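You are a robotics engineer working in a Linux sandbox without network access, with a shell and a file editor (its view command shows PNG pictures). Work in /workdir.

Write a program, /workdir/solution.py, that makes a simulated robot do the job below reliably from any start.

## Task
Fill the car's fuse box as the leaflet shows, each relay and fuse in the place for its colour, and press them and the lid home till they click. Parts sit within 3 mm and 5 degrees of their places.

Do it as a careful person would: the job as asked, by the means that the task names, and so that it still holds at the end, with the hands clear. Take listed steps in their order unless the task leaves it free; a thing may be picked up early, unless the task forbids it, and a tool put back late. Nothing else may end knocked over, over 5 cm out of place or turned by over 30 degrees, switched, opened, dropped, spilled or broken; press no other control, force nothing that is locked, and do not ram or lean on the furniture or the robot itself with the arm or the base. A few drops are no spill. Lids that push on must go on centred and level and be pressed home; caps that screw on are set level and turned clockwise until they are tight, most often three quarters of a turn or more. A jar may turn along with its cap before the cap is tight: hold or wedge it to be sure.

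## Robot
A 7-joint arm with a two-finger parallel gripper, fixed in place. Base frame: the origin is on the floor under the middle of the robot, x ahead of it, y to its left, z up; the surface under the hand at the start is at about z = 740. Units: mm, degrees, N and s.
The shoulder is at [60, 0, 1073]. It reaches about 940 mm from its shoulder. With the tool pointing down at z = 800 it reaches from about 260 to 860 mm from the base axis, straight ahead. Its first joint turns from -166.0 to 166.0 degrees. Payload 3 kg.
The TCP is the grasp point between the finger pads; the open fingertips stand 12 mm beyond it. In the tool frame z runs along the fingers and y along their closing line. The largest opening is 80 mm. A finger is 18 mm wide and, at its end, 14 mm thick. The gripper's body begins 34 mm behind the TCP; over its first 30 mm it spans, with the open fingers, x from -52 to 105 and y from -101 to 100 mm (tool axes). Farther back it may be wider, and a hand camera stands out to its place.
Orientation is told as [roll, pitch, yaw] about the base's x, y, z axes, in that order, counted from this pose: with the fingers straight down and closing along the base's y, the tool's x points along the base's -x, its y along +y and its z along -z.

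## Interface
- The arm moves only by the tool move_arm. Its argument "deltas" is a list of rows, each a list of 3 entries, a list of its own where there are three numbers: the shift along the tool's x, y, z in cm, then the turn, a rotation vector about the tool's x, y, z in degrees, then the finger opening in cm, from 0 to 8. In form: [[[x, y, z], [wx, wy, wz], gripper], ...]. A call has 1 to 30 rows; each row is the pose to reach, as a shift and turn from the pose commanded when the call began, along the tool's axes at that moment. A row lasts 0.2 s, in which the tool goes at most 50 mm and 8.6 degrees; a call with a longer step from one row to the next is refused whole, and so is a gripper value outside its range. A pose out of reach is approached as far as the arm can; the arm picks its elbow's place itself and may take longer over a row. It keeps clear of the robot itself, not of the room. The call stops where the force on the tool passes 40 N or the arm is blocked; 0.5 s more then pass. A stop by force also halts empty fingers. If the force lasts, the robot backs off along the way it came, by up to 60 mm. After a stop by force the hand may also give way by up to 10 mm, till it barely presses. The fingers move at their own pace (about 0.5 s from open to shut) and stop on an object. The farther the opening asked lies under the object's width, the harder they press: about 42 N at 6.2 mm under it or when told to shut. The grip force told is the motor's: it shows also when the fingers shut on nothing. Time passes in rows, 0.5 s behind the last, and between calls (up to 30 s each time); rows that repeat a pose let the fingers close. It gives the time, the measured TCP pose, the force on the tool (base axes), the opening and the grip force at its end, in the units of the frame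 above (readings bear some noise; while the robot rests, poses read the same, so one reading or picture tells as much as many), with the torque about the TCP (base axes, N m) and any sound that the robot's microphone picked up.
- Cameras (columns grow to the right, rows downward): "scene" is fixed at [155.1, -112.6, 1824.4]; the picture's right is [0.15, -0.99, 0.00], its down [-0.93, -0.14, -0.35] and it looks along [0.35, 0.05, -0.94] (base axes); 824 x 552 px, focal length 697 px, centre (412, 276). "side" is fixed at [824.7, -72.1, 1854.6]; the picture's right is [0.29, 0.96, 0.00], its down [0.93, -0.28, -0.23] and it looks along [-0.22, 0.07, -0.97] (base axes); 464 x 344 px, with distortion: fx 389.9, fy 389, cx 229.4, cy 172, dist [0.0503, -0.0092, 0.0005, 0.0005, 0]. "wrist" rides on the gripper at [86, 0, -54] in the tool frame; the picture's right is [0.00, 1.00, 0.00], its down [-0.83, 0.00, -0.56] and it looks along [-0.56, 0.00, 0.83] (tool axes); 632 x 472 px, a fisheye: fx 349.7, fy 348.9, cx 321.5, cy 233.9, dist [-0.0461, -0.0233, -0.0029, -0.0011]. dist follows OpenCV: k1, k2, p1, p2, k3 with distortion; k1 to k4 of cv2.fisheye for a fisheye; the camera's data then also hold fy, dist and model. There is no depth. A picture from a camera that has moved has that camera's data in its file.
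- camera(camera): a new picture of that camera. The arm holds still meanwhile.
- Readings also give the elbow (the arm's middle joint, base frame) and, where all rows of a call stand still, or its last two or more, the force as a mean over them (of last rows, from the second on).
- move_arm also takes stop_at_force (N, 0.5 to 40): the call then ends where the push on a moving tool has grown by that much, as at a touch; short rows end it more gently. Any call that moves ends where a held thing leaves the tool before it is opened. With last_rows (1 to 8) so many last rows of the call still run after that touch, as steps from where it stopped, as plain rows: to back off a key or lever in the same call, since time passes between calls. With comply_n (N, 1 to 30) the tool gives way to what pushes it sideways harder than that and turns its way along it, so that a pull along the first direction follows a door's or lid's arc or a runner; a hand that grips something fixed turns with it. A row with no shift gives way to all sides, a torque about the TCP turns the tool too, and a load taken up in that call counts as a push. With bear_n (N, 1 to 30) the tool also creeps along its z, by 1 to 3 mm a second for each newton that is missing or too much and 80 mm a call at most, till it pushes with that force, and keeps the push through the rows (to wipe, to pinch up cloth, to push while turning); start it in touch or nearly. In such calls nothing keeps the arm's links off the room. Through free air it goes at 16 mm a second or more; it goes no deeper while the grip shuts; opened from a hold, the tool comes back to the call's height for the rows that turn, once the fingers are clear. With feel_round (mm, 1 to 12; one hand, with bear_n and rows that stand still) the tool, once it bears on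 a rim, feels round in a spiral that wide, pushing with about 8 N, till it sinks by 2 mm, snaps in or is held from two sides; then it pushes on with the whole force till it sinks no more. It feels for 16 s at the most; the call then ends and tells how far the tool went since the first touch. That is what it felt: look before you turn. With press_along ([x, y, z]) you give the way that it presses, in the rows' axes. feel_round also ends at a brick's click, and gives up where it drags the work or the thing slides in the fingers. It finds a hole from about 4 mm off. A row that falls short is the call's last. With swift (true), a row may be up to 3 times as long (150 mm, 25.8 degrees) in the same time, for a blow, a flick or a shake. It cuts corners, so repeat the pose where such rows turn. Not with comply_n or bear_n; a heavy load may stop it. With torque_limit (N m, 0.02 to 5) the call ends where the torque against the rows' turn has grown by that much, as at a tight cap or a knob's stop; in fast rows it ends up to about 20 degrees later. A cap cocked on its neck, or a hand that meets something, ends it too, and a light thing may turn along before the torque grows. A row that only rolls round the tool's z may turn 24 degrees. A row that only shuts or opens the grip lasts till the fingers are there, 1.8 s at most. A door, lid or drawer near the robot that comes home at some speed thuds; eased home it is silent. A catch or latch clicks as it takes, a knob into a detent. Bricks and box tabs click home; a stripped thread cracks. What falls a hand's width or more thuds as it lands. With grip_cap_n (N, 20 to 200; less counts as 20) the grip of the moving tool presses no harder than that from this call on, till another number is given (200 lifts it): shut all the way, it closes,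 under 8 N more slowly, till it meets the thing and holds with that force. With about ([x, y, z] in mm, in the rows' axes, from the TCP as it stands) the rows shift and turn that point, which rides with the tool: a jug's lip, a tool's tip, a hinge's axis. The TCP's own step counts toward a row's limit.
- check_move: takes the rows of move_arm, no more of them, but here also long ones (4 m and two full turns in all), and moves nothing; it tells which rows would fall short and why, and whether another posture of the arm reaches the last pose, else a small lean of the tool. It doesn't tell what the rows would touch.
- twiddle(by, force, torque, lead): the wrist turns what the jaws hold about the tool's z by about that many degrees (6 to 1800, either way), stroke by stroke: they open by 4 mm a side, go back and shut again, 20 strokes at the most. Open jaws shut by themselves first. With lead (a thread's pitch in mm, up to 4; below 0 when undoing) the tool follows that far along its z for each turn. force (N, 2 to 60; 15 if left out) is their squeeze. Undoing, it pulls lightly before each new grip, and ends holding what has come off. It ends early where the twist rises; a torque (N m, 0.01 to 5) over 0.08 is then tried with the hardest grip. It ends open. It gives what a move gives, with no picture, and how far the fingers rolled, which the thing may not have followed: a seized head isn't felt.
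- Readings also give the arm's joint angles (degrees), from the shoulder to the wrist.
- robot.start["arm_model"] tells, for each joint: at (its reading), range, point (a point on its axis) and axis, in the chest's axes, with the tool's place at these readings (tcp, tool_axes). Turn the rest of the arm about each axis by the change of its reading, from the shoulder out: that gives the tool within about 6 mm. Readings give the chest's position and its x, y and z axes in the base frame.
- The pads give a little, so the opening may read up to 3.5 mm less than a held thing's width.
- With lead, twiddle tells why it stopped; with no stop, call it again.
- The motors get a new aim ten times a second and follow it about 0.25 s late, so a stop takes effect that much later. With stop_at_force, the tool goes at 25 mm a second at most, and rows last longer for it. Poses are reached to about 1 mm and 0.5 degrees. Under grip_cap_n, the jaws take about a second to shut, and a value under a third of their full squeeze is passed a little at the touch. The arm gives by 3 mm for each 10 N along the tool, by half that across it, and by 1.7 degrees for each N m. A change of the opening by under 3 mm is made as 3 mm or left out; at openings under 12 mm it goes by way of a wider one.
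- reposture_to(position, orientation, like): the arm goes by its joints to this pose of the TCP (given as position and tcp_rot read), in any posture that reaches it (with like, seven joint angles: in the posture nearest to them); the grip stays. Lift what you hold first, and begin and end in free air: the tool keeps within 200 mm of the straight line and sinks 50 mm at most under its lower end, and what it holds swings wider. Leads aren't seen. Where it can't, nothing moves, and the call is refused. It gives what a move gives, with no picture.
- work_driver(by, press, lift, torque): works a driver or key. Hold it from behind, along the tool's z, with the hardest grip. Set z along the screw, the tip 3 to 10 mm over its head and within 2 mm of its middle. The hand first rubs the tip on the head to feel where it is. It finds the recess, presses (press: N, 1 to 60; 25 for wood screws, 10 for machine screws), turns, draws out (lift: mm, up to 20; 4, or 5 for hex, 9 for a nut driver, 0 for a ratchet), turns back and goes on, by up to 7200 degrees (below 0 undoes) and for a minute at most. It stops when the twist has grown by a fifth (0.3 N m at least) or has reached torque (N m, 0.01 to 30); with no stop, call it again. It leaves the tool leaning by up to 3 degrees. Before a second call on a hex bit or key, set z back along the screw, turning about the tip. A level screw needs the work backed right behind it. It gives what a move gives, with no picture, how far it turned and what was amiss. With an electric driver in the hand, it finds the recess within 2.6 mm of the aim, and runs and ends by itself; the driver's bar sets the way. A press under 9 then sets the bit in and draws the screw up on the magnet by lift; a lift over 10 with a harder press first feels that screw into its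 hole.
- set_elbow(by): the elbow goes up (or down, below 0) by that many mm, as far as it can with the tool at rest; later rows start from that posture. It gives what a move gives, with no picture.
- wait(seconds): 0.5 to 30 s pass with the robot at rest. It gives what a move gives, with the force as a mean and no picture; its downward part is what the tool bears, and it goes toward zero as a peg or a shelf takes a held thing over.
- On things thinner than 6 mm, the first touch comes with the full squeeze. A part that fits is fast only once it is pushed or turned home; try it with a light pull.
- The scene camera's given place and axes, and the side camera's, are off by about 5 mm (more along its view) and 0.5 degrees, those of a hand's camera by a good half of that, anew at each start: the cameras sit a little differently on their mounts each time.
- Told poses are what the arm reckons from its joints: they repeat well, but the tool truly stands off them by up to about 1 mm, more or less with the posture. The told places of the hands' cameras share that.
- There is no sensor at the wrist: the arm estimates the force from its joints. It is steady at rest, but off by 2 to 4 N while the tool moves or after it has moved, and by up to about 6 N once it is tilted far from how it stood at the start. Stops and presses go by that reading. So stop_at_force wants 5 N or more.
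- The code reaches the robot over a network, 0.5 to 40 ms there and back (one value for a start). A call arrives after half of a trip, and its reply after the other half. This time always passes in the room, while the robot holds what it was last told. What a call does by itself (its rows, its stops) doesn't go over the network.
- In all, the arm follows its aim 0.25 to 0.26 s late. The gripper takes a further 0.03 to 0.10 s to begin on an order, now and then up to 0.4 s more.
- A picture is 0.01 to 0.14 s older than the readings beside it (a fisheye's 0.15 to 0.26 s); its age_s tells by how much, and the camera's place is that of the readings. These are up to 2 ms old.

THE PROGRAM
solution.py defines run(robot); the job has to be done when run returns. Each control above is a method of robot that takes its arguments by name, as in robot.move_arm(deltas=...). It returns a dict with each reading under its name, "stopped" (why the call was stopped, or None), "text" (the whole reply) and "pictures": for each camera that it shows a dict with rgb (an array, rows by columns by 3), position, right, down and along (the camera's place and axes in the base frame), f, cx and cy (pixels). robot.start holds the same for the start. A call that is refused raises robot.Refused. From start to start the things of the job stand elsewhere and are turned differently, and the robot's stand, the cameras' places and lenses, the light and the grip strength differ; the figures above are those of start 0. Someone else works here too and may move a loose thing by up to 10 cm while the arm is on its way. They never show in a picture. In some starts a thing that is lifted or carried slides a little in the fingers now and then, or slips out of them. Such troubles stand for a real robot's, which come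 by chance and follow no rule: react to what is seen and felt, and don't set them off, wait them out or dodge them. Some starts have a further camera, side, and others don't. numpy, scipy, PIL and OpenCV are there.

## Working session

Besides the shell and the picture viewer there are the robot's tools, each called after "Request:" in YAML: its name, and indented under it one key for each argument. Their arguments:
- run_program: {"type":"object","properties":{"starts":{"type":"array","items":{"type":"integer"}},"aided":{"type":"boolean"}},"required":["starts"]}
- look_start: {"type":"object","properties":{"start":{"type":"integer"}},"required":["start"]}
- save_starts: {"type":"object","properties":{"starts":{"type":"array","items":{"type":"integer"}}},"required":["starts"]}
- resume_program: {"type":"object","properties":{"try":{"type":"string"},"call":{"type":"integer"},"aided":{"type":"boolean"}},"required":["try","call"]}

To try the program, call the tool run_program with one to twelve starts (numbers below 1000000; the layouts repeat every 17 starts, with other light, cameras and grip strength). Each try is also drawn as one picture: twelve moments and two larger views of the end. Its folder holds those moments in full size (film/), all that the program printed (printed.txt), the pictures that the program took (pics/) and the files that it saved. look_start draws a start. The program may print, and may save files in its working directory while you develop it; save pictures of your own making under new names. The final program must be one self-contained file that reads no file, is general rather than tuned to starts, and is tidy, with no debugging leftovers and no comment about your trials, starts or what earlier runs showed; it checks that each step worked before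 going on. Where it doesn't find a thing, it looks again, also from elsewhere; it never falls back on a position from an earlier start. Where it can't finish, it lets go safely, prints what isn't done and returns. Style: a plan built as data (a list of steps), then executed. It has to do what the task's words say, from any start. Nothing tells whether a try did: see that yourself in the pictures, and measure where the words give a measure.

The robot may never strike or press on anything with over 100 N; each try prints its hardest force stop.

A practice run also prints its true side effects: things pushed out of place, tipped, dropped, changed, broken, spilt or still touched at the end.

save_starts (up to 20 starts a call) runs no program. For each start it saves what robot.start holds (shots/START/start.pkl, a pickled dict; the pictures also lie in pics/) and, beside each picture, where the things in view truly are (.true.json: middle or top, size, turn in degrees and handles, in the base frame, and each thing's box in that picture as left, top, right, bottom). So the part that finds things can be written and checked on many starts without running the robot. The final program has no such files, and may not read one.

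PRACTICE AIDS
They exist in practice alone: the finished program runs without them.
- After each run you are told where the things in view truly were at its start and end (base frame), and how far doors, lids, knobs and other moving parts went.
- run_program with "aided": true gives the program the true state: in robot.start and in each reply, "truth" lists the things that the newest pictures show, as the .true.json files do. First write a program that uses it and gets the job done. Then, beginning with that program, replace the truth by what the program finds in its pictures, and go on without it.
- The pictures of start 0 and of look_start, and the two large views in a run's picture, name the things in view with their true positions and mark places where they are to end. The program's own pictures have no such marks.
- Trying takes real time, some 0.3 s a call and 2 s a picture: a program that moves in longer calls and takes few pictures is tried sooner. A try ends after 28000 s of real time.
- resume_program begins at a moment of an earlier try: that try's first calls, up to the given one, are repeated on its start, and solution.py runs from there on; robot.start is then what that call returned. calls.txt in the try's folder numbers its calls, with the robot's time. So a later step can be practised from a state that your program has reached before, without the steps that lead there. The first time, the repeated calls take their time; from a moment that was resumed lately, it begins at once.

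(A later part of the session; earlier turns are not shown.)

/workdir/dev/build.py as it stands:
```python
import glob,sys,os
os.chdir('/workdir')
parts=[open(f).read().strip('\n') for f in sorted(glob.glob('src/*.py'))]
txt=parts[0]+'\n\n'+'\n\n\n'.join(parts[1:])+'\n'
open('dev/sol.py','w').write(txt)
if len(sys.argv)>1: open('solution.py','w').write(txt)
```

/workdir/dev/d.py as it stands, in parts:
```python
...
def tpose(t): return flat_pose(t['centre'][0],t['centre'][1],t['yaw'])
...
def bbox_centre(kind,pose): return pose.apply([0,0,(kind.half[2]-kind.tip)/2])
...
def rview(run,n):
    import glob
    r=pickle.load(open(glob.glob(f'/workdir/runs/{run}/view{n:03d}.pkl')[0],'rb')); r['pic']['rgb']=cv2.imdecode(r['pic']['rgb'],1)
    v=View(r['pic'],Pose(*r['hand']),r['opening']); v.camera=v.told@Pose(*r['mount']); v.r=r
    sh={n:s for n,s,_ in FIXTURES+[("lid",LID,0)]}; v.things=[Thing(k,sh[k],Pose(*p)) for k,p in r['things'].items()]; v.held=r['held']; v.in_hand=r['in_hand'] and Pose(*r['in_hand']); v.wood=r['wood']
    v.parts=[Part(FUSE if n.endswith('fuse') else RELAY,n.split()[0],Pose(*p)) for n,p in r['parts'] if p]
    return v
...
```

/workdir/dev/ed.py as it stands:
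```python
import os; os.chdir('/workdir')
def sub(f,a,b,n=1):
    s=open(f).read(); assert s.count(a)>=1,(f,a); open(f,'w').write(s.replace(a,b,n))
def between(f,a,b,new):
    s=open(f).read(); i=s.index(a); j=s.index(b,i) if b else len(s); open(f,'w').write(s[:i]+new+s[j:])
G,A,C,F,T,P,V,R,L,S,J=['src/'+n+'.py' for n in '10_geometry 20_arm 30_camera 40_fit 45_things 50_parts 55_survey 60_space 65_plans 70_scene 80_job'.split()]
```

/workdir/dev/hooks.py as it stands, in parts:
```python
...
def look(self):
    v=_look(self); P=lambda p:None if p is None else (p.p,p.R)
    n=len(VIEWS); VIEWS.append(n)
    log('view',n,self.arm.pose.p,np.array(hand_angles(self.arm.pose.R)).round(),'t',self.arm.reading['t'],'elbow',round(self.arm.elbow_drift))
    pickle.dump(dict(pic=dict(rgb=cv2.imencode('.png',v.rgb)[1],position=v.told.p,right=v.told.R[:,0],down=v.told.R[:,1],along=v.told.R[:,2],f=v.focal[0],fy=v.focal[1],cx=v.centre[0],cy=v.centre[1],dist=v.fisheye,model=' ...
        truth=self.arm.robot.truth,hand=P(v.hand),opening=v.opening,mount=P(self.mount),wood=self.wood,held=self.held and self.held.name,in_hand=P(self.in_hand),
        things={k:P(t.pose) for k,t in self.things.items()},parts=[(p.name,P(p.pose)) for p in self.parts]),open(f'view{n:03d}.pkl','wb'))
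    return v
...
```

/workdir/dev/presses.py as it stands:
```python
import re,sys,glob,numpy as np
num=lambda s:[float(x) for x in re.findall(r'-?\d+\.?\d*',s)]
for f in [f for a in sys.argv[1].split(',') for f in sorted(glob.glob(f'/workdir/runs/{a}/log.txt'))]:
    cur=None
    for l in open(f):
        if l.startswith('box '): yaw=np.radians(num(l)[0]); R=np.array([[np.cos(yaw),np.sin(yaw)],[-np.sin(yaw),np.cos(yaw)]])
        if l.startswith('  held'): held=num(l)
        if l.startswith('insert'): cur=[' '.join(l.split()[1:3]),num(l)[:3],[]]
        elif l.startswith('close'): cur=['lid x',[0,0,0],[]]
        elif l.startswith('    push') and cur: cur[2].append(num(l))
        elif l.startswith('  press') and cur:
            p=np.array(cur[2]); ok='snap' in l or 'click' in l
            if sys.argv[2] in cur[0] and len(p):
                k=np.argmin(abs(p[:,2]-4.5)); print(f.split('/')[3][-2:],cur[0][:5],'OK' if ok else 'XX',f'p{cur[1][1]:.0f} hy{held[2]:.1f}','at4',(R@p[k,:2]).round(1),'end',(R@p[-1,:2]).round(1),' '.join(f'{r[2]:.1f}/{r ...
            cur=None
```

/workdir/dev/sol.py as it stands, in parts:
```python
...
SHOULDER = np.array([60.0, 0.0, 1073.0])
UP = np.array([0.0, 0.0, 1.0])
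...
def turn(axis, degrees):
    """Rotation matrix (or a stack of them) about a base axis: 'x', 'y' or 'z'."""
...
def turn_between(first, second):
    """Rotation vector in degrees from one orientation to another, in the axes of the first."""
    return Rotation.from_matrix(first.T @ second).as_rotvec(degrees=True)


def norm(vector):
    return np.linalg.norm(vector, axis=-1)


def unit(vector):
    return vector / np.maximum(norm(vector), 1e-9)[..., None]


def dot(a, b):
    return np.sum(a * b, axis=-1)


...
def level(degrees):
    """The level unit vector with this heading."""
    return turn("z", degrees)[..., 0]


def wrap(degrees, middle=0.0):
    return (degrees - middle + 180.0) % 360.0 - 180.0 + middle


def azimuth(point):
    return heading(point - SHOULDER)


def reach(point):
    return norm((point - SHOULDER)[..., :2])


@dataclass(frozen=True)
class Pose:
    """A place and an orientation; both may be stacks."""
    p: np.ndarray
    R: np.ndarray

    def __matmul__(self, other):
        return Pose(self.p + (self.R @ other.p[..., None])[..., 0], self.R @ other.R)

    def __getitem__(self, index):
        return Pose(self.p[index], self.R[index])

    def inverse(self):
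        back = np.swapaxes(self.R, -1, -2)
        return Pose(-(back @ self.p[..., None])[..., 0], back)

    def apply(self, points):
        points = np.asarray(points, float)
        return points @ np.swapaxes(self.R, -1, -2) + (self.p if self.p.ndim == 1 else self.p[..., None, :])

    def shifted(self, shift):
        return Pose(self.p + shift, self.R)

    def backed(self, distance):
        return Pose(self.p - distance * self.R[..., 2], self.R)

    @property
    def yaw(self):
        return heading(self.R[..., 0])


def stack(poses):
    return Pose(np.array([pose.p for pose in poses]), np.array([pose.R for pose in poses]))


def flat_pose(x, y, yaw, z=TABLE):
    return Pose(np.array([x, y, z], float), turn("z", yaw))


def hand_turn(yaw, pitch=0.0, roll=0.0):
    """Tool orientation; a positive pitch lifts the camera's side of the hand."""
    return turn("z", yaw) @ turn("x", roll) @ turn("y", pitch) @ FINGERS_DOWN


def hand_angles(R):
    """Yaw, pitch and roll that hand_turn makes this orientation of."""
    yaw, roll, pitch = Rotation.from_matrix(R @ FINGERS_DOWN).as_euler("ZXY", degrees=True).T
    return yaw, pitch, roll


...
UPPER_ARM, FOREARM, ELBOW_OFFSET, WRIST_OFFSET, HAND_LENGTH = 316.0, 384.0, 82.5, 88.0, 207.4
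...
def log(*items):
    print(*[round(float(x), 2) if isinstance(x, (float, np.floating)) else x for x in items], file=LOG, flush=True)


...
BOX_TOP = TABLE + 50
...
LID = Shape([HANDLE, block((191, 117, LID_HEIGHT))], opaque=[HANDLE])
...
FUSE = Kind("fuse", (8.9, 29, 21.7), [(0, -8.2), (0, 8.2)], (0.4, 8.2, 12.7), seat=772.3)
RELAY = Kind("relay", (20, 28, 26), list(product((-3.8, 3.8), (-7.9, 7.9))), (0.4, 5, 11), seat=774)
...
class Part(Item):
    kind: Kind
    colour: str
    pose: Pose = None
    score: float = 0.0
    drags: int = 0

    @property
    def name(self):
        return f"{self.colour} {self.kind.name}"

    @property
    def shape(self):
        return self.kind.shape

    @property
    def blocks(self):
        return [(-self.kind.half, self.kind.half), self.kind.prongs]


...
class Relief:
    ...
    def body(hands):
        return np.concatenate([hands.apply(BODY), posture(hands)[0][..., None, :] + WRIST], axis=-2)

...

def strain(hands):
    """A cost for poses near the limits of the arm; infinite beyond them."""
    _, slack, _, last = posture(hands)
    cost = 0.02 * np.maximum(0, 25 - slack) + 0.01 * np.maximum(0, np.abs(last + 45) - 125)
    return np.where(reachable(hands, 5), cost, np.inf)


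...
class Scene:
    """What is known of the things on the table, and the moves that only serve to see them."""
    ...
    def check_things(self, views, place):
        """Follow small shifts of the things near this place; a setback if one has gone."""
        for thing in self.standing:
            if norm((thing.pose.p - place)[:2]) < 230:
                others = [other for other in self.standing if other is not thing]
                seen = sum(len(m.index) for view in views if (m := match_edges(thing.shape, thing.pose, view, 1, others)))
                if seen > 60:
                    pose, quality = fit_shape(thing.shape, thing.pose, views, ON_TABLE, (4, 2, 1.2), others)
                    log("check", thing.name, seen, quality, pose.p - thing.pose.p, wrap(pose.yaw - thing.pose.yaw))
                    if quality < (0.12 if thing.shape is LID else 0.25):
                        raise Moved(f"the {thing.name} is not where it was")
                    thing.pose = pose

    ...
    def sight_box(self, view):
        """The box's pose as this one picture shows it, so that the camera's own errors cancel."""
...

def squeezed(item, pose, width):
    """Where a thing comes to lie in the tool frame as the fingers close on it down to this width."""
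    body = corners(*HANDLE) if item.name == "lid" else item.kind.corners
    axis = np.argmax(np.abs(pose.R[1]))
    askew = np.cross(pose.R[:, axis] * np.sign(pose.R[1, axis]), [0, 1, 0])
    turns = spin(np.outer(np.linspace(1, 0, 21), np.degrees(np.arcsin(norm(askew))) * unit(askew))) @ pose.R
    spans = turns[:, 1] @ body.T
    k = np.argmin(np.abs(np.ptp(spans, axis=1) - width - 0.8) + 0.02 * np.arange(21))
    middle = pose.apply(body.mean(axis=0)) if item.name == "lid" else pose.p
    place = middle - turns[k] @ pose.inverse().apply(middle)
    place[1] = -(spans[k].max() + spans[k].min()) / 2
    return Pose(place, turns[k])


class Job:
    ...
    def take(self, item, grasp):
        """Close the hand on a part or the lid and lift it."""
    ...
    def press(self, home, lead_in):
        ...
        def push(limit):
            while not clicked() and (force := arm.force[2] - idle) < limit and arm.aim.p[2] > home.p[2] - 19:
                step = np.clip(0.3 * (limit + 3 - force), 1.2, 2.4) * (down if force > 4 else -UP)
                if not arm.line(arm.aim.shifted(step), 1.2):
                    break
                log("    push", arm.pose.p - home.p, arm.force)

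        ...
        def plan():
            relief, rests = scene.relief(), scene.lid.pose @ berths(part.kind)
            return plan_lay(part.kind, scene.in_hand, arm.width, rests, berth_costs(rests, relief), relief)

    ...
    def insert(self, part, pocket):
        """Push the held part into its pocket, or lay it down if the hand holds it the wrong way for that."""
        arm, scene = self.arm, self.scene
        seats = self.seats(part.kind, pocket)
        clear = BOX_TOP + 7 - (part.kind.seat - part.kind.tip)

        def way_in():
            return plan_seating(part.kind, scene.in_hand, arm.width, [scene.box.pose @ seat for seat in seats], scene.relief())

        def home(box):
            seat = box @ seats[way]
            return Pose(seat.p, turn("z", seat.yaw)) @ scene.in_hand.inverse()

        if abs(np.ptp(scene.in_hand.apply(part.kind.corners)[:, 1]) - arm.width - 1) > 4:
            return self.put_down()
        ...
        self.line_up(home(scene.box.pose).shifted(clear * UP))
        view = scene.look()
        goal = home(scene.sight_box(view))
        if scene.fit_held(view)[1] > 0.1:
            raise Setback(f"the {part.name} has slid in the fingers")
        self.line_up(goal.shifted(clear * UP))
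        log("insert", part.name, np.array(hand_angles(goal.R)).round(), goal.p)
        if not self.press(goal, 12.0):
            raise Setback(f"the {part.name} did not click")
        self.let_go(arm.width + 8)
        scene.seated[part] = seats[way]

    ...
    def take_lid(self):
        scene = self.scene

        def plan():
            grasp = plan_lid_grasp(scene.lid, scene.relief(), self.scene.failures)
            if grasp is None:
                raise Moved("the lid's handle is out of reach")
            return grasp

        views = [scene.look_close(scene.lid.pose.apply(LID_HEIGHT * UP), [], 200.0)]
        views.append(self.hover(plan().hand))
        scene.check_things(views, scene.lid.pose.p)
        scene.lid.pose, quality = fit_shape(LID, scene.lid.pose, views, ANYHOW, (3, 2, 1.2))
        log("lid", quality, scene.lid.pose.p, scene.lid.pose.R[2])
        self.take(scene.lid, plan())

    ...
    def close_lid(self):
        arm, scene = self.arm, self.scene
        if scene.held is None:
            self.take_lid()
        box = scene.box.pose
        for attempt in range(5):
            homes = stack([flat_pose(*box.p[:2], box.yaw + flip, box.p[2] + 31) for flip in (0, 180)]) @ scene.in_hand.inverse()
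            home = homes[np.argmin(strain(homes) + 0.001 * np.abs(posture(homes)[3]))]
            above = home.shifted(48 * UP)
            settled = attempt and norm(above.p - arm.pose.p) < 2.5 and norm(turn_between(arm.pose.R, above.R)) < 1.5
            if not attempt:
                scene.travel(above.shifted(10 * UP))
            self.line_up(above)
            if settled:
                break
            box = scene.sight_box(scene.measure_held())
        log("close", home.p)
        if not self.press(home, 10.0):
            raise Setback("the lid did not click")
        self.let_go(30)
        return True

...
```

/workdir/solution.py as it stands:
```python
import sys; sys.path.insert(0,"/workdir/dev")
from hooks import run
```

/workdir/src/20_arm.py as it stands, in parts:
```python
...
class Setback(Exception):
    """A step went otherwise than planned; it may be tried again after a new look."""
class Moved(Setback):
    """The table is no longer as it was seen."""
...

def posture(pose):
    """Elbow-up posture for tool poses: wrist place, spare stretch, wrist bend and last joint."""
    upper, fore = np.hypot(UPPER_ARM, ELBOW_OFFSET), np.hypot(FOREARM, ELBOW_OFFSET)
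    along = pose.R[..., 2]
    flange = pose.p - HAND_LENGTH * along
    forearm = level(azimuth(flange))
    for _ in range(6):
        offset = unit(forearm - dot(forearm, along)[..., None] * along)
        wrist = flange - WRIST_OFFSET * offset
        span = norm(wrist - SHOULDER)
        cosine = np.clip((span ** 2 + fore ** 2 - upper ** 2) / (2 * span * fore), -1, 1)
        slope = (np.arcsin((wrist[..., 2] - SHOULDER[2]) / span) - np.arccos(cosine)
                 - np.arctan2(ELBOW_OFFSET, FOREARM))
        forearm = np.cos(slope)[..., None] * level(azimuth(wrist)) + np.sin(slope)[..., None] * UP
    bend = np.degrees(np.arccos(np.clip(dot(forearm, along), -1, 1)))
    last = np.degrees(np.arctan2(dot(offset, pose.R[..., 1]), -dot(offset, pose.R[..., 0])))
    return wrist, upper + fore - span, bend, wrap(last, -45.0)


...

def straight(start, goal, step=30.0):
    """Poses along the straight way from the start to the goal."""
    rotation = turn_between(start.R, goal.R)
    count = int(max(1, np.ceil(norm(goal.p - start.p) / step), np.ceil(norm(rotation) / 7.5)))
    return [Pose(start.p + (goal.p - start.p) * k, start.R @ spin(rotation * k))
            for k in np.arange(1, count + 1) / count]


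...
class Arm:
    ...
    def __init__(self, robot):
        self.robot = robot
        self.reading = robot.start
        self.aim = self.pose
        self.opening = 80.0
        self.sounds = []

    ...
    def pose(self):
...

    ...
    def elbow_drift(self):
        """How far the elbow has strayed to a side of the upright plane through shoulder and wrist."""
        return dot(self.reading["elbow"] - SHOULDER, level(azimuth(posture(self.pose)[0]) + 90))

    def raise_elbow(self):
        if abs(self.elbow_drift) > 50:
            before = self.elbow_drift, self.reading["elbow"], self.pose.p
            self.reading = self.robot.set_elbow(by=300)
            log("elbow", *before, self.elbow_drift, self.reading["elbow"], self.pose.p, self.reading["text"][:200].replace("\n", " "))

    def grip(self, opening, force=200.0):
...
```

```bash
cd /workdir/dev; export OMP_NUM_THREADS=1 OPENBLAS_NUM_THREADS=1; cat > t31.py <<'E'
from d import *
import re,glob,sol
sol.LOG=open('/dev/null','w')
num=lambda s:[float(x) for x in re.findall(r'-?\d+\.?\d*',s)]
rows={'relay':[],'fuse':[]}
for f in [f for a in sys.argv[1].split(',') for f in sorted(glob.glob(f'/workdir/runs/{a}/log.txt'))]:
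    run=f.split('/')[3]; L=open(f).read().split('\n')
    for i,l in enumerate(L):
        if l.startswith('view'): n=int(l.split()[1])
        if l.startswith('insert'):
            v=rview(run,n); name=v.held; kind=FUSE if 'fuse' in name else RELAY
            sc=Scene(None,v.parts); sc.things={t.name:t for t in v.things}; sc.held=min([p for p in v.parts if p.name==name],key=lambda p:-p.pose.p[2])
            sc.held.pose=v.hand@v.in_hand
            sc.seated={p:None for p in v.parts if p is not sc.held and norm((p.pose.p-sc.box.pose.p)[:2])<95}
            box=sc.sight_box(v); tb=[t for t in v.r['truth'] if t['name']=='fuse box'][0]
            tp=[t for t in v.r['truth'] if t['name']==name and t['centre'][2]>800]
            if not tp: continue
            if not rows['relay']: print(tp[0])
            est=box.inverse().apply(bbox_centre(kind,v.hand@v.in_hand)); tru=tpose(tb).inverse().apply(tp[0]['centre'])
            e1=turn('z',-tb['yaw'])@(bbox_centre(kind,v.hand@v.in_hand)-tp[0]['centre']); e2=turn('z',-tb['yaw'])@(box.apply([est[0],est[1],50])-tpose(tb).apply([est[0],est[1],50]))
            res=next(x for x in L[i:] if x.startswith(('  press','  met')))
            side=int(np.sign(v.hand.R[:,0]@box.R[:,0]))
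            print(run[-2:],n,name[:14].ljust(12),side,f'p{hand_angles(v.hand.R)[1]:.0f}','est-true',(est-tru).round(1),'part',e1.round(1),'box',e2.round(1),'OK' if 'snap' in res else 'XX') if kind is RELAY or 'snap' not in res else 0
            rows[kind.name].append(np.r_[(est-tru)*[side,side,1],e1*[side,side,1],e2*[side,side,1]])
for k,r in rows.items(): print(k,len(r),np.mean(r,0),np.std(r,0))
E
python3 t31.py '021_*' | sed 's/  */ /g'
```

```text
{'name': 'white relay', 'centre': [638.0, 87.0, 816.0], 'size': [20.0, 28.0, 37.0], 'yaw': -90.0, 'tilt': 0, 'foot_top_z': [797.0, 834.0]}
17 21 white relay 1 p-6 est-true [-0.7 -1.6 -0.2] part [-0.3 -0.4 -0.3] box [ 0.6 1.1 -0.1] XX
17 23 white relay 1 p-6 est-true [-1.1 -1.5 0.1] part [-0.8 -0.2 0.3] box [0.6 1.2 0.2] OK
17 27 black relay 1 p-0 est-true [-1.7 -0.7 -0.3] part [-1.3 -0. -0.5] box [ 0.4 0.5 -0.3] OK
17 37 blue relay 1 p-25 est-true [ 1.1 -0.6 1.1] part [0.6 0.1 0.8] box [-0.5 0.6 -0.3] OK
17 44 black relay 1 p-7 est-true [-1.3 -0.5 0.7] part [-2.1 -0.1 -0.1] box [-0.7 0.3 -0.7] OK
17 48 green relay 1 p-1 est-true [-0.7 0. 0.3] part [-1.3 0.6 -0.4] box [-0.5 0.4 -0.8] OK
19 40 white relay 1 p-11 est-true [-1.2 -0.9 0.3] part [-1.6 -0.1 0.3] box [-0.2 0.7 0. ] OK
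19 47 black relay 1 p-7 est-true [-1. -1.8 -0.3] part [-1.2 -0.8 -0.1] box [0. 0.9 0.1] OK
19 51 blue relay 1 p-0 est-true [-0.8 -1.1 1.7] part [-1. 0.2 1.9] box [-0.2 1.2 0.3] OK
19 58 black relay 1 p-12 est-true [-0.2 -1.1 0.3] part [-1.2 0. 0.5] box [-0.9 1. 0.2] OK
19 62 green relay 1 p0 est-true [ 0.2 -0.6 -0.2] part [-0.9 0.1 0.1] box [-1. 0.7 0.3] OK
20 18 white relay 1 p-0 est-true [-1. -0.6 0.5] part [-0.4 -0.6 -0.1] box [ 0.5 -0.3 -0.6] OK
20 25 black relay 1 p-6 est-true [-1.2 -1.5 -1.2] part [-0.3 -1.2 -1.1] box [1. 0.2 0.1] XX
20 27 black relay 1 p-7 est-true [-1.3 -1.6 -1.5] part [-0.6 -1.2 -1.3] box [0.8 0.3 0.2] XX
20 29 black relay 1 p-6 est-true [-1.3 -1.1 -0.7] part [-0.2 -0.9 -0.7] box [1.3 0.1 0. ] OK
20 36 blue relay 1 p-7 est-true [-1.3 -1.6 -1. ] part [-0.6 -1. -0.7] box [0.8 0.4 0.2] XX
20 38 blue relay 1 p-6 est-true [-0.4 -0.1 -1. ] part [-0.3 -0.5 -1. ] box [ 0.2 -0.6 -0. ] OK
20 47 black relay 1 p-6 est-true [ 0.1 -1.2 -0.2] part [-0.2 -1. -0.7] box [-0.3 0. -0.5] XX
20 49 black relay 1 p-6 est-true [-0.2 -0.9 0.1] part [-0.5 -0.7 -0.5] box [-0.2 -0. -0.7] OK
20 53 green relay 1 p0 est-true [-0.1 0.1 -0.3] part [-0.4 -0.3 -0.6] box [-0.3 -0.6 -0.3] OK
20 67 orange fuse 1 p-8 est-true [-2. 0.2 -0.2] part [-1.4 -0.9 -0.8] box [ 0.6 -0.9 -0.6] XX
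20 69 orange fuse 1 p-3 est-true [-1.9 0.3 -0.7] part [-1. -0.8 -0.8] box [ 0.9 -0.9 -0.1] XX
20 82 green fuse 1 p-8 est-true [-2.4 -0.3 -0.8] part [-1.6 -1.5 -1.2] box [ 0.8 -1. -0.4] XX
20 110 green fuse 1 p-5 est-true [-1.9 0.2 -0.5] part [-1.3 -0.5 -1.3] box [ 0.6 -0.6 -0.8] XX
22 22 white relay 1 p-6 est-true [-1. -0.3 0.3] part [-1.1 -1.3 0.3] box [ 0. -1.2 0. ] OK
22 29 black relay 1 p-12 est-true [-1. -0.2 0.1] part [-1.1 -1.1 0.3] box [-0.1 -1. 0.2] OK
22 36 blue relay 1 p-13 est-true [-1.2 -1.1 1. ] part [-1.3 -1.5 1.2] box [-0. -0.6 0.2] OK
22 45 black relay 1 p-11 est-true [-0.8 -0. 0.1] part [-1.2 -0.4 0.4] box [-0.5 -0.5 0.3] OK
22 49 green relay 1 p0 est-true [-0.4 -0.3 -0.4] part [-1.5 -1.2 -0.4] box [-1.1 -1.1 0. ] OK
22 65 orange fuse 1 p-7 est-true [-3.2 0.6 -0.5] part [-3.2 -1.4 -0.6] box [-0. -1.8 -0.1] XX
relay 25 [-0.74 -0.84 -0.02 -0.84 -0.54 -0.1 -0.01 0.15 -0.07] [0.62 0.57 0.72 0.57 0.55 0.74 0.63 0.71 0.34]
fuse 29 [-1.01 0.48 -0.1 -1.2 -0.59 -0.29 -0.13 -0.88 -0.19] [0.97 0.65 0.57 0.91 0.53 0.58 0.62 0.84 0.34]
```

```bash
cd /workdir; export OMP_NUM_THREADS=1 OPENBLAS_NUM_THREADS=1; python3 dev/presses.py '021_*' fuse | sed 's/  */ /g' | cut -c1-120 | awk 'NR%2==0 || /XX/'; cat > /tmp/e2.py <<'E'
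import sys; sys.path.insert(0,'/workdir/dev')
from ed import *
between(A,'def posture(pose):','def straight(','''@dataclass
class Posture:
    """The arm with its elbow up: the wrist's place, the stretch to spare and the angles from the forearm on."""
    wrist: np.ndarray
    slack: np.ndarray
    angles: np.ndarray


def posture(pose):
    """The angles are the forearm's heading and dip and the three joints of the wrist."""
    upper, fore = np.hypot(UPPER_ARM, ELBOW_OFFSET), np.hypot(FOREARM, ELBOW_OFFSET)
    along = pose.R[..., 2]
    flange = pose.p - HAND_LENGTH * along
    forearm = level(azimuth(flange))
    for _ in range(6):
        offset = unit(forearm - dot(forearm, along)[..., None] * along)
        wrist = flange - WRIST_OFFSET * offset
        span, bearing = norm(wrist - SHOULDER), azimuth(wrist)
        cosine = np.clip((span ** 2 + fore ** 2 - upper ** 2) / (2 * span * fore), -1, 1)
        dip = np.arccos(cosine) + np.arctan2(ELBOW_OFFSET, FOREARM) - np.arcsin((wrist[..., 2] - SHOULDER[2]) / span)
        forearm = np.cos(dip)[..., None] * level(bearing) - np.sin(dip)[..., None] * UP
    left = level(bearing + 90)
    twist = np.degrees(np.arctan2(dot(along, left), dot(along, np.cross(left, forearm))))
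    bend = np.degrees(np.arccos(np.clip(dot(forearm, along), -1, 1)))
    last = wrap(np.degrees(np.arctan2(dot(offset, pose.R[..., 1]), -dot(offset, pose.R[..., 0]))), -45.0)
    return Posture(wrist, upper + fore - span, np.stack([bearing, np.degrees(dip), twist, bend, last], axis=-1))


def strain(hands):
    """A cost for poses near the limits of the arm; infinite beyond them."""
    arm = posture(hands)
    twist, bend, last = np.abs(arm.angles[..., 2]), arm.angles[..., 3], np.abs(arm.angles[..., 4] + 45)
    cost = 0.02 * np.maximum(0, 25 - arm.slack) + 0.01 * np.maximum(0, last - 125) + 0.015 * np.maximum(0, twist - 100)
    within = (arm.slack > 5) & (arm.slack < 470) & (twist < 155) & (bend > 12) & (bend < 165) & (last < 155)
    return np.where(within, cost, np.inf)


def within_reach(poses):
    """The poses, drawn toward the robot as far as need be."""
    return poses.shifted(-1.1 * np.maximum(0, 4 - posture(poses).slack)[..., None] * level(azimuth(poses.p)))


def sweep(start, goal):
    """Poses of a swing round the robot, both ends included, in which the wrist's joints turn evenly."""
    first, last = (np.array([reach(pose.p), azimuth(pose.p), pose.p[2], *posture(pose).angles]) for pose in (start, goal))
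    r, bearing, z, *angles = np.linspace(first, last, 400).T
    places = SHOULDER + r[:, None] * level(bearing)
    places[:, 2] = z
    R = np.eye(3)
    for axis, angle in zip("zyxyxy", angles + [90.0]):
        R = R @ turn(axis, angle)
    steps = np.maximum(norm(np.diff(places, axis=0)) / 32, norm(turn_between(R[:-1], R[1:])) / 6.8)
    progress = np.append(0, np.cumsum(steps + 1e-6))
    rows = np.rint(np.interp(np.linspace(0, progress[-1], int(progress[-1]) + 2), progress, np.arange(400)))
    return Pose(places, R)[rows.astype(int)]


''')
between(R,'def strain(hands)',None,'')
sub(G,'first.T @ second','np.swapaxes(first, -1, -2) @ second')
sub(R,'posture(hands)[0][','posture(hands).wrist[')
sub(A,'posture(self.pose)[0]','posture(self.pose).wrist')
sub(J,'np.abs(posture(homes)[3])','np.abs(posture(homes).angles[:, 4])')
sub(A,'''self.reading["elbow"], self.pose.p, self.reading["text"][:200].replace("\\n", " "))''','''self.reading["joint angles"])''')
sub(A,'''before = self.elbow_drift, self.reading["elbow"], self.pose.p''','''before = self.elbow_drift, self.reading["joint angles"], posture(self.pose).angles.round()''')
sub(A,'''                self.aim = self.pose
                return False''','''                if not self.reading["stopped"]:
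                    log("reach", [(k, v) for k, v in self.reading.items() if k.startswith("out of")], self.reading["joint angles"], posture(batch[-1]).angles.round())
                self.aim = self.pose
                return False''')
sub(S,'''if quality < (0.12 if thing.shape is LID else 0.25):''','''if quality < 0.24:''')
sub(J,'''        self.take(scene.lid, plan())''','''        if quality < 0.24:
            raise Moved("the lid is not where it was")
        self.take(scene.lid, plan())''')
sub(J,'''            return Pose(seat.p, turn("z", seat.yaw)) @ scene.in_hand.inverse()
''','''            hand = Pose(seat.p, turn("z", seat.yaw)) @ scene.in_hand.inverse()
            return hand.shifted(-PART_BIAS * level(hand.yaw) - POCKET_BIAS * pocket[1] * box.R[:, 1] + offset)
''')
sub(J,'''        clear = BOX_TOP + 7 - (part.kind.seat - part.kind.tip)
''','''        clear = BOX_TOP + 7 - (part.kind.seat - part.kind.tip)
        offset = 0.8 * level(137.0 * part.misses) * (part.misses > 1)
''')
sub(J,'''            raise Setback(f"the {part.name} did not click")''','''            part.misses += 1
            raise Setback(f"the {part.name} did not click")''')
sub(T,'''    drags: int = 0
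''','''    drags: int = 0
    misses: int = 0
''')
sub(J,'''def squeezed(''','''# Rounded edges make a held part seem farther from the camera than it is (mm), and the pockets'
# inner edges make the box seem shifted toward the row that the camera is over (per mm off its middle).
PART_BIAS, POCKET_BIAS = 0.8, 0.02


def squeezed(''')
sub(J,'''                step = np.clip(0.3 * (limit + 3 - force), 1.2, 2.4) * (down if force > 4 else -UP)
''','''                way = down if force > 4 else 0.2 * (home.p - arm.pose.p) * [1, 1, 0] - UP
                step = np.clip(0.3 * (limit + 3 - force), 1.2, 2.4) * way
''')
E
python3 /tmp/e2.py; cd dev; python3 build.py; cat > t32.py <<'E'
from d import *
rng=np.random.default_rng(0); worst=[]
while len(worst)<300:
    ps=[Pose(np.array([*(SHOULDER[:2]+rng.uniform(300,750)*level(rng.uniform(-60,80))[:2]),rng.uniform(800,950)]),hand_turn(rng.uniform(0,360),rng.choice([0,20,-20,78]),rng.choice([0,10]))) for _ in range(2)]
    if not all(np.isfinite(strain(p)) for p in ps): continue
    P=sweep(*ps); a=posture(P)
    worst.append([norm(turn_between(P.R[0],ps[0].R)),norm(turn_between(P.R[-1],ps[1].R)),norm(np.diff(P.p,axis=0)).max(),norm(turn_between(P.R[:-1],P.R[1:])).max(),np.abs(a.angles[:,2]).max(),-a.angles[:,3].min(),np.abs(np.diff(a.angles,axis=0)).max(),-a.slack.min(),len(P.p)])
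print(np.percentile(worst,[50,90,99,100],axis=0))
print(posture(Pose(np.array([415.,250.9,1030.8]),hand_turn(0))).angles)
E
python3 t32.py
```

```text
19 orang OK p0 hy-0.2 at4 [-0.6 -0. ] end [-1.1 0.3] 10.4/4 8.8/7 7.8/9 5.8/10 4.8/11 4.4/14 3.6/18 -0.6/14
19 green OK p-0 hy0.0 at4 [-0.6 0.1] end [-0.9 0.9] 8.9/6 8.1/9 5.8/8 4.9/12 4.4/14 3.7/17 3.5/21 -0.9/16
19 red f OK p-12 hy-0.3 at4 [-0.1 -0.2] end [-0.5 -0.3] 10.4/7 10.0/7 7.2/7 6.9/10 6.0/14 5.2/17 4.7/18 0.5/16
19 orang OK p-5 hy0.0 at4 [-0. -0.8] end [-0. -0.5] 10.8/5 9.8/7 6.8/5 6.3/9 5.3/12 4.9/14 4.1/18 -0.1/11
20 orang XX p-8 hy0.2 at4 [-0.4 1. ] end [-0.5 0.9] 5.1/3 4.9/7 4.8/14 4.8/18 4.8/22 4.9/18 4.8/22 4.8/26
20 orang XX p-3 hy0.1 at4 [0.4 0.6] end [0.9 1.2] 4.2/-1 4.1/4 4.0/8 4.3/12 4.2/18 4.2/23 4.1/24 3.9/20 3.8/26
20 orang OK p-3 hy0.3 at4 [-0.2 -0.1] end [0.3 1.4] 4.5/-0 4.0/4 4.0/8 4.0/12 4.0/16 4.0/23 4.0/18 4.0/22 4.0/26
20 green XX p-7 hy0.1 at4 [1.1 1. ] end [1.7 1.3] 4.4/1 4.3/5 4.2/12 4.2/16 4.6/20 4.5/24 4.6/20 4.5/26 4.5/29
20 green XX p-6 hy-0.1 at4 [1.5 0.9] end [1.2 0.9] 5.0/8 4.9/12 4.9/15 4.9/23 4.8/24 4.9/20 4.8/24 4.8/30
20 green OK p-5 hy0.3 at4 [ 0.1 -0.4] end [ 0.2 -0.1] 9.2/4 6.2/4 5.8/6 5.0/10 4.5/14 4.2/19 3.9/22 -0.3/13
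20 red f OK p-1 hy0.3 at4 [-0.4 0.5] end [-0.4 0.4] 5.5/5 4.7/8 3.9/12 0.1/9
20 orang OK p-6 hy0.2 at4 [0. 0.3] end [-0.1 -0.7] 9.7/4 6.5/8 4.7/11 4.2/13 4.2/19 -0.1/14
22 orang XX p-7 hy1.1 at4 [0. 0.5] end [0.1 1.8] 4.9/1 4.6/4 4.4/8 4.4/14 4.3/18 4.3/22 4.3/24 4.3/20 4.3/26
22 yello OK p-0 hy1.5 at4 [-0.7 -0.1] end [-1. 0.2] 8.9/5 6.3/4 5.6/8 5.1/11 4.6/15 4.3/18 3.0/15 -0.4/17
22 yello OK p-8 hy1.0 at4 [-0.3 0.4] end [-0.4 -0.1] 9.5/4 6.9/5 6.4/9 5.3/12 4.9/15 4.3/17 0.2/15
22 green OK p-6 hy1.1 at4 [ 0. -0.3] end [-0.6 -0.1] 4.8/-0 4.6/4 4.5/8 3.6/11 3.5/15 3.0/20 -1.3/15
[[   0.      0.     26.4     6.76   35.22  -35.4     5.49 -160.     24.  ]
 [   0.16    0.13   33.35    7.14  111.21  -14.45    9.46  -59.64   39.  ]
 [ 118.52  131.09   34.28    7.45  146.12   -5.76  109.35   -6.74   48.  ]
 [ 171.67  160.94   34.53    7.55  154.84   -4.06  345.32   21.52   54.  ]]
[35.25 36.36  0.   53.64 35.25]
```

```bash
cd /workdir; export OMP_NUM_THREADS=1 OPENBLAS_NUM_THREADS=1; cat > /tmp/e3.py <<'E'
import sys; sys.path.insert(0,'/workdir/dev')
from ed import *
sub(A,'''    last = wrap(np.degrees(np.arctan2(dot(offset, pose.R[..., 1]), -dot(offset, pose.R[..., 0]))), -45.0)
    return Posture(wrist, upper + fore - span, np.stack([bearing, np.degrees(dip), twist, bend, last], axis=-1))''','''    last = wrap(np.degrees(np.arctan2(dot(forearm, pose.R[..., 1]), -dot(forearm, pose.R[..., 0]))), -45.0)
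    settled = dot(unit(forearm - dot(forearm, along)[..., None] * along), offset) > 0.995
    return Posture(wrist, upper + fore - span, np.stack([bearing, np.degrees(dip), twist, bend, last], axis=-1), settled)''')
sub(A,'''    angles: np.ndarray
''','''    angles: np.ndarray
    settled: np.ndarray
''')
sub(A,'''    return np.where(within, cost, np.inf)''','''    return np.where(within & arm.settled, cost, np.inf)''')
E
python3 /tmp/e3.py; cd dev; python3 build.py; python3 t32.py; grep -n 'reachable' sol.py; sed -n '/^def posture/,/^def strain/p' sol.py | tail -12
```

```text
[[   0.      0.     26.27    6.79   34.8   -36.87    5.4  -157.19   24.  ]
 [   0.      0.     33.48    7.14  112.55  -19.62    8.61  -59.64   40.  ]
 [   0.      0.     34.31    7.45  146.12  -13.62   10.89   -6.74   49.01]
 [   0.      0.     34.53    7.6   154.84  -12.31   11.96   21.52   58.  ]]
[35.25 36.36  0.   53.64 35.25]
        cosine = np.clip((span ** 2 + fore ** 2 - upper ** 2) / (2 * span * fore), -1, 1)
        dip = np.arccos(cosine) + np.arctan2(ELBOW_OFFSET, FOREARM) - np.arcsin((wrist[..., 2] - SHOULDER[2]) / span)
        forearm = np.cos(dip)[..., None] * level(bearing) - np.sin(dip)[..., None] * UP
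    left = level(bearing + 90)
    twist = np.degrees(np.arctan2(dot(along, left), dot(along, np.cross(left, forearm))))
    bend = np.degrees(np.arccos(np.clip(dot(forearm, along), -1, 1)))
    last = wrap(np.degrees(np.arctan2(dot(forearm, pose.R[..., 1]), -dot(forearm, pose.R[..., 0]))), -45.0)
    settled = dot(unit(forearm - dot(forearm, along)[..., None] * along), offset) > 0.995
    return Posture(wrist, upper + fore - span, np.stack([bearing, np.degrees(dip), twist, bend, last], axis=-1), settled)


def strain(hands):
```

```bash
cd /workdir; sed -i "s/'elbow',round(self.arm.elbow_drift))/'elbow',round(self.arm.elbow_drift),'q',np.round(self.arm.reading['joint angles']).astype(int),posture(self.arm.pose).angles[2:].round())/" dev/hooks.py; cat > dev/sum.sh <<'E'
#!/bin/bash
for f in /workdir/runs/$1/log.txt; do echo "--- $(basename $(dirname $f)) views $(grep -c '^view' $f) elbow-calls $(grep -c '^elbow' $f) drags $(grep -c '^drag' $f) lays $(grep -c '^lay' $f)"; awk '/^view/{v=$2} /^!!!!!|^reach|^put down/{print v": "$0}' $f | sed 's/  */ /g; s/!!!!! //' | cut -c1-${2:-110} | head -${3:-14}; done
E
chmod +x dev/sum.sh
```

```text
(no output)
```

Request:
run_program:
  starts: [17,20,23,24,25,26]
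  aided: true

```text
start 17: the program ran to its end; ended at 1396 s after 1154 calls; force stops 0; side effects: none; picture: runs/022_start17/film.png
truly, at the start (base frame, mm): fuse box middle [605.0, 20.0, 765.0], turned -90.0 degrees; blue fuse middle [695.0, 279.0, 748.0], turned -3.0 degrees; orange fuse middle [456.0, 261.0, 744.0], turned -33.0 degrees; yellow fuse middle [645.0, 220.0, 767.0], turned -90.0 degrees; green fuse middle [524.0, 241.0, 744.0], turned -141.0 degrees; yellow fuse middle [585.0, 300.0, 767.0], turned -90.0 degrees; red fuse middle [645.0, 340.0, 767.0], turned -90.0 degrees; green fuse middle [695.0, 383.0, 744.0], turned 170.0 degrees; orange fuse middle [459.0, 173.0, 744.0], turned 27.0 degrees; white relay middle [489.0, -332.0, 750.0], turned -16.0 degrees; black relay middle [555.0, -165.0, 768.0], turned -90.0 degrees; blue relay middle [733.0, -133.0, 756.0], turned 68.0 degrees; black relay middle [498.0, -380.0, 750.0], turned 162.0 degrees; green relay middle [555.0, -265.0, 768.0], turned -90.0 degrees; clear lid middle [713.0, -335.0, 777.0], turned -127.0 degrees; relay stand middle [630.0, -265.0, 750.0], turned -90.0 degrees
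truly, at the end (base frame, mm): fuse box middle [605.0, 20.0, 765.0], turned -90.0 degrees; blue fuse middle [581.0, 93.0, 789.0], turned -90.0 degrees; orange fuse middle [581.0, 72.0, 789.0], turned -90.0 degrees; yellow fuse middle [581.0, 9.0, 789.0], turned -90.0 degrees; green fuse middle [581.0, 30.0, 789.0], turned -90.0 degrees; yellow fuse middle [581.0, 51.0, 789.0], turned -90.0 degrees; red fuse middle [581.0, -12.0, 789.0], turned -90.0 degrees; green fuse middle [581.0, -33.0, 789.0], turned -90.0 degrees; orange fuse middle [581.0, -54.0, 789.0], turned -90.0 degrees; white relay middle [637.0, 88.0, 793.0], turned -90.0 degrees; black relay middle [637.0, 54.0, 792.0], turned -90.0 degrees; blue relay middle [637.0, 20.0, 792.0], turned -90.0 degrees; black relay middle [637.0, -14.0, 792.0], turned -90.0 degrees; green relay middle [637.0, -48.0, 792.0], turned -90.0 degrees; clear lid middle [605.0, 20.0, 804.0], turned -90.0 degrees; fuse box leaflet middle [888.0, 19.0, 873.0], turned -93.0 degrees
Done.

start 20: the program ran to its end; ended at 1293 s after 1017 calls; force stops 0; side effects: none; picture: runs/022_start20/film.png
truly, at the start (base frame, mm): fuse box middle [605.0, -130.0, 765.0], turned -90.0 degrees; blue fuse middle [533.0, 223.0, 744.0], turned -81.0 degrees; orange fuse middle [638.0, 24.0, 744.0], turned 80.0 degrees; yellow fuse middle [645.0, 70.0, 767.0], turned -90.0 degrees; green fuse middle [699.0, 46.0, 744.0], turned -113.0 degrees; yellow fuse middle [585.0, 150.0, 767.0], turned -90.0 degrees; red fuse middle [645.0, 190.0, 767.0], turned -90.0 degrees; green fuse middle [602.0, 242.0, 744.0], turned -41.0 degrees; orange fuse middle [532.0, 130.0, 744.0], turned -112.0 degrees; white relay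 middle [555.0, -465.0, 768.0], turned -90.0 degrees; black relay middle [546.0, -276.0, 750.0], turned -5.0 degrees; blue relay middle [663.0, -283.0, 756.0], turned 90.0 degrees; black relay middle [469.0, -498.0, 750.0], turned 165.0 degrees; green relay middle [555.0, -415.0, 768.0], turned -90.0 degrees; clear lid middle [691.0, -479.0, 780.0], turned -122.0 degrees; fuse stand middle [615.0, 130.0, 751.0], turned -90.0 degrees
truly, at the end (base frame, mm): fuse box middle [605.0, -130.0, 765.0], turned -90.0 degrees; blue fuse middle [581.0, -56.0, 789.0], turned -90.0 degrees; orange fuse middle [581.0, -203.0, 789.0], turned -90.0 degrees; yellow fuse middle [581.0, -140.0, 789.0], turned -90.0 degrees; green fuse middle [581.0, -119.0, 789.0], turned -90.0 degrees; yellow fuse middle [581.0, -98.0, 789.0], turned -90.0 degrees; red fuse middle [581.0, -161.0, 789.0], turned -90.0 degrees; green fuse middle [581.0, -182.0, 790.0], turned -90.0 degrees; orange fuse middle [581.0, -77.0, 789.0], turned -90.0 degrees; white relay middle [637.0, -62.0, 792.0], turned -90.0 degrees; black relay middle [637.0, -164.0, 792.0], turned -90.0 degrees; blue relay middle [637.0, -130.0, 792.0], turned -90.0 degrees; black relay middle [637.0, -96.0, 793.0], turned -90.0 degrees; green relay middle [637.0, -198.0, 792.0], turned -90.0 degrees; clear lid middle [605.0, -130.0, 804.0], turned 90.0 degrees; fuse box leaflet middle [894.0, -125.0, 873.0], turned -97.0 degrees
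Done.

start 23: the program ran to its end; ended at 1312 s after 1060 calls; force stops 2, the hardest at 40 N; side effects: none; picture: runs/022_start23/film.png
truly, at the start (base frame, mm): fuse box middle [603.0, 415.0, 765.0], turned -65.0 degrees; blue fuse middle [491.0, 532.0, 749.0], turned -45.0 degrees; orange fuse middle [511.0, 625.0, 744.0], turned 122.0 degrees; yellow fuse middle [477.0, 576.0, 767.0], turned -45.0 degrees; green fuse middle [294.0, 616.0, 747.0], turned 131.0 degrees; yellow fuse middle [457.0, 496.0, 749.0], turned -47.0 degrees; red fuse middle [392.0, 661.0, 767.0], turned -45.0 degrees; green fuse middle [499.0, 670.0, 744.0], turned 22.0 degrees; orange fuse middle [435.0, 534.0, 767.0], turned -45.0 degrees; white relay middle [747.0, 100.0, 750.0], turned -17.0 degrees; black relay middle [633.0, 206.0, 750.0], turned 133.0 degrees; blue relay middle [738.0, 201.0, 768.0], turned -47.0 degrees; black relay middle [825.0, 36.0, 750.0], turned 65.0 degrees; green relay middle [772.0, 165.0, 768.0], turned -47.0 degrees; clear lid middle [923.0, 227.0, 780.0], turned -8.0 degrees; fuse stand middle [414.0, 597.0, 751.0], turned -45.0 degrees
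truly, at the end (base frame, mm): fuse box middle [603.0, 415.0, 765.0], turned -64.0 degrees; blue fuse middle [549.0, 470.0, 789.0], turned -64.0 degrees; orange fuse middle [613.0, 338.0, 789.0], turned -64.0 degrees; yellow fuse middle [567.0, 432.0, 789.0], turned -64.0 degrees; green fuse middle [576.0, 413.0, 789.0], turned -64.0 degrees; yellow fuse middle [585.0, 395.0, 789.0], turned -64.0 degrees; red fuse middle [594.0, 376.0, 789.0], turned -64.0 degrees; green fuse middle [604.0, 357.0, 789.0], turned 116.0 degrees; orange fuse middle [558.0, 451.0, 791.0], turned -64.0 degrees; white relay middle [602.0, 490.0, 793.0], turned -64.0 degrees; black relay middle [617.0, 459.0, 792.0], turned -64.0 degrees; blue relay middle [632.0, 429.0, 793.0], turned -64.0 degrees; black relay middle [646.0, 398.0, 793.0], turned -64.0 degrees; green relay middle [661.0, 367.0, 793.0], turned -64.0 degrees; clear lid middle [603.0, 415.0, 804.0], turned 116.0 degrees; fuse box leaflet middle [793.0, 626.0, 873.0], turned -39.0 degrees
Done.

start 24: the program ran to its end; ended at 1302 s after 1072 calls; force stops 1, the hardest at 40 N; side effects: none; picture: runs/022_start24/film.png
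truly, at the start (base frame, mm): fuse box middle [665.0, 66.0, 765.0], turned -90.0 degrees; blue fuse middle [680.0, 226.0, 748.0], turned -78.0 degrees; orange fuse middle [651.0, 450.0, 744.0], turned 75.0 degrees; yellow fuse middle [586.0, 390.0, 767.0], turned -87.0 degrees; green fuse middle [564.0, 462.0, 744.0], turned 62.0 degrees; yellow fuse middle [557.0, 225.0, 750.0], turned -49.0 degrees; red fuse middle [645.0, 390.0, 767.0], turned -90.0 degrees; green fuse middle [487.0, 364.0, 744.0], turned 121.0 degrees; orange fuse middle [696.0, 273.0, 744.0], turned 97.0 degrees; white relay middle [479.0, -285.0, 750.0], turned -42.0 degrees; black relay middle [555.0, -115.0, 768.0], turned -90.0 degrees; blue relay middle [555.0, -165.0, 768.0], turned -90.0 degrees; black relay middle [502.0, -344.0, 750.0], turned -40.0 degrees; green relay middle [695.0, -81.0, 755.0], turned 94.0 degrees; clear lid middle [699.0, -315.0, 777.0], turned -130.0 degrees; fuse stand middle [615.0, 330.0, 751.0], turned -90.0 degrees
truly, at the end (base frame, mm): fuse box middle [665.0, 66.0, 765.0], turned -90.0 degrees; blue fuse middle [641.0, 140.0, 789.0], turned -90.0 degrees; orange fuse middle [641.0, 119.0, 789.0], turned -90.0 degrees; yellow fuse middle [641.0, 98.0, 789.0], turned -90.0 degrees; green fuse middle [641.0, 77.0, 789.0], turned -90.0 degrees; yellow fuse middle [641.0, 56.0, 789.0], turned -90.0 degrees; red fuse middle [641.0, 35.0, 789.0], turned -90.0 degrees; green fuse middle [640.0, 14.0, 789.0], turned -90.0 degrees; orange fuse middle [640.0, -7.0, 789.0], turned -90.0 degrees; white relay middle [697.0, 134.0, 793.0], turned -90.0 degrees; black relay middle [696.0, 32.0, 792.0], turned -90.0 degrees; blue relay middle [697.0, 66.0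, 792.0], turned -90.0 degrees; black relay middle [697.0, 100.0, 792.0], turned -90.0 degrees; green relay middle [697.0, -2.0, 793.0], turned -90.0 degrees; clear lid middle [665.0, 66.0, 804.0], turned -90.0 degrees; fuse box leaflet middle [888.0, 53.0, 873.0], turned -97.0 degrees
Done.

start 25: the program ran to its end; ended at 1529 s after 1222 calls; force stops 0; side effects: none; picture: runs/022_start25/film.png
truly, at the start (base frame, mm): fuse box middle [605.0, -80.0, 765.0], turned -90.0 degrees; blue fuse middle [556.0, 285.0, 748.0], turned 91.0 degrees; orange fuse middle [581.0, 64.0, 744.0], turned -155.0 degrees; yellow fuse middle [660.0, 71.0, 744.0], turned -4.0 degrees; green fuse middle [610.0, 285.0, 747.0], turned 85.0 degrees; yellow fuse middle [701.0, 154.0, 744.0], turned -95.0 degrees; red fuse middle [649.0, 282.0, 749.0], turned 90.0 degrees; green fuse middle [645.0, 160.0, 767.0], turned -90.0 degrees; orange fuse middle [716.0, 231.0, 744.0], turned 67.0 degrees; white relay middle [612.0, -504.0, 752.0], turned -94.0 degrees; black relay middle [549.0, -225.0, 752.0], turned 86.0 degrees; blue relay middle [555.0, -315.0, 768.0], turned -90.0 degrees; black relay middle [505.0, -488.0, 750.0], turned -13.0 degrees; green relay middle [555.0, -365.0, 768.0], turned -90.0 degrees; clear lid middle [670.0, -365.0, 780.0], turned -90.0 degrees; relay stand middle [630.0, -365.0, 750.0], turned -90.0 degrees
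truly, at the end (base frame, mm): fuse box middle [605.0, -80.0, 765.0], turned -90.0 degrees; blue fuse middle [581.0, -6.0, 789.0], turned -90.0 degrees; orange fuse middle [581.0, -153.0, 789.0], turned -90.0 degrees; yellow fuse middle [581.0, -48.0, 789.0], turned -90.0 degrees; green fuse middle [581.0, -132.0, 789.0], turned -90.0 degrees; yellow fuse middle [581.0, -90.0, 789.0], turned -90.0 degrees; red fuse middle [581.0, -111.0, 789.0], turned -90.0 degrees; green fuse middle [581.0, -69.0, 789.0], turned -90.0 degrees; orange fuse middle [581.0, -27.0, 789.0], turned 90.0 degrees; white relay middle [637.0, -12.0, 792.0], turned -90.0 degrees; black relay middle [637.0, -114.0, 792.0], turned -90.0 degrees; blue relay middle [637.0, -80.0, 792.0], turned -90.0 degrees; black relay middle [637.0, -46.0, 793.0], turned -90.0 degrees; green relay middle [637.0, -148.0, 793.0], turned -90.0 degrees; clear lid middle [605.0, -80.0, 804.0], turned 90.0 degrees; fuse box leaflet middle [883.0, 16.0, 873.0], turned -94.0 degrees
Done.

start 26: the program ran to its end; ended at 1817 s after 1365 calls; force stops 0; side effects: none; picture: runs/022_start26/film.png
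truly, at the start (base frame, mm): fuse box middle [484.0, 513.0, 765.0], turned -45.0 degrees; blue fuse middle [262.0, 792.0, 755.0], turned 135.0 degrees; orange fuse middle [420.0, 719.0, 744.0], turned -80.0 degrees; yellow fuse middle [369.0, 774.0, 744.0], turned -177.0 degrees; green fuse middle [202.0, 691.0, 744.0], turned 32.0 degrees; yellow fuse middle [272.0, 697.0, 767.0], turned -45.0 degrees; red fuse middle [395.0, 641.0, 747.0], turned -100.0 degrees; green fuse middle [309.0, 823.0, 744.0], turned 151.0 degrees; orange fuse middle [329.0, 640.0, 767.0], turned -45.0 degrees; white relay middle [650.0, 156.0, 750.0], turned -111.0 degrees; black relay middle [524.0, 314.0, 750.0], turned -36.0 degrees; blue relay middle [615.0, 311.0, 768.0], turned -45.0 degrees; black relay middle [721.0, 148.0, 750.0], turned -89.0 degrees; green relay middle [675.0, 307.0, 758.0], turned 37.0 degrees; clear lid middle [815.0, 350.0, 780.0], turned -127.0 degrees
truly, at the end (base frame, mm): fuse box middle [484.0, 513.0, 765.0], turned -45.0 degrees; blue fuse middle [416.0, 548.0, 789.0], turned -45.0 degrees; orange fuse middle [430.0, 533.0, 789.0], turned -45.0 degrees; yellow fuse middle [475.0, 488.0, 790.0], turned -45.0 degrees; green fuse middle [460.0, 503.0, 789.0], turned 135.0 degrees; yellow fuse middle [445.0, 518.0, 789.0], turned -45.0 degrees; red fuse middle [489.0, 473.0, 789.0], turned 135.0 degrees; green fuse middle [504.0, 458.0, 789.0], turned -45.0 degrees; orange fuse middle [519.0, 443.0, 789.0], turned -45.0 degrees; white relay middle [459.0, 583.0, 793.0], turned -45.0 degrees; black relay middle [531.0, 511.0, 793.0], turned -45.0 degrees; blue relay middle [507.0, 535.0, 792.0], turned -45.0 degrees; black relay middle [483.0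, 559.0, 792.0], turned -45.0 degrees; green relay middle [555.0, 487.0, 792.0], turned -45.0 degrees; clear lid middle [484.0, 513.0, 804.0], turned 135.0 degrees; fuse box leaflet middle [613.0, 756.0, 873.0], turned -47.0 degrees
Done.
```

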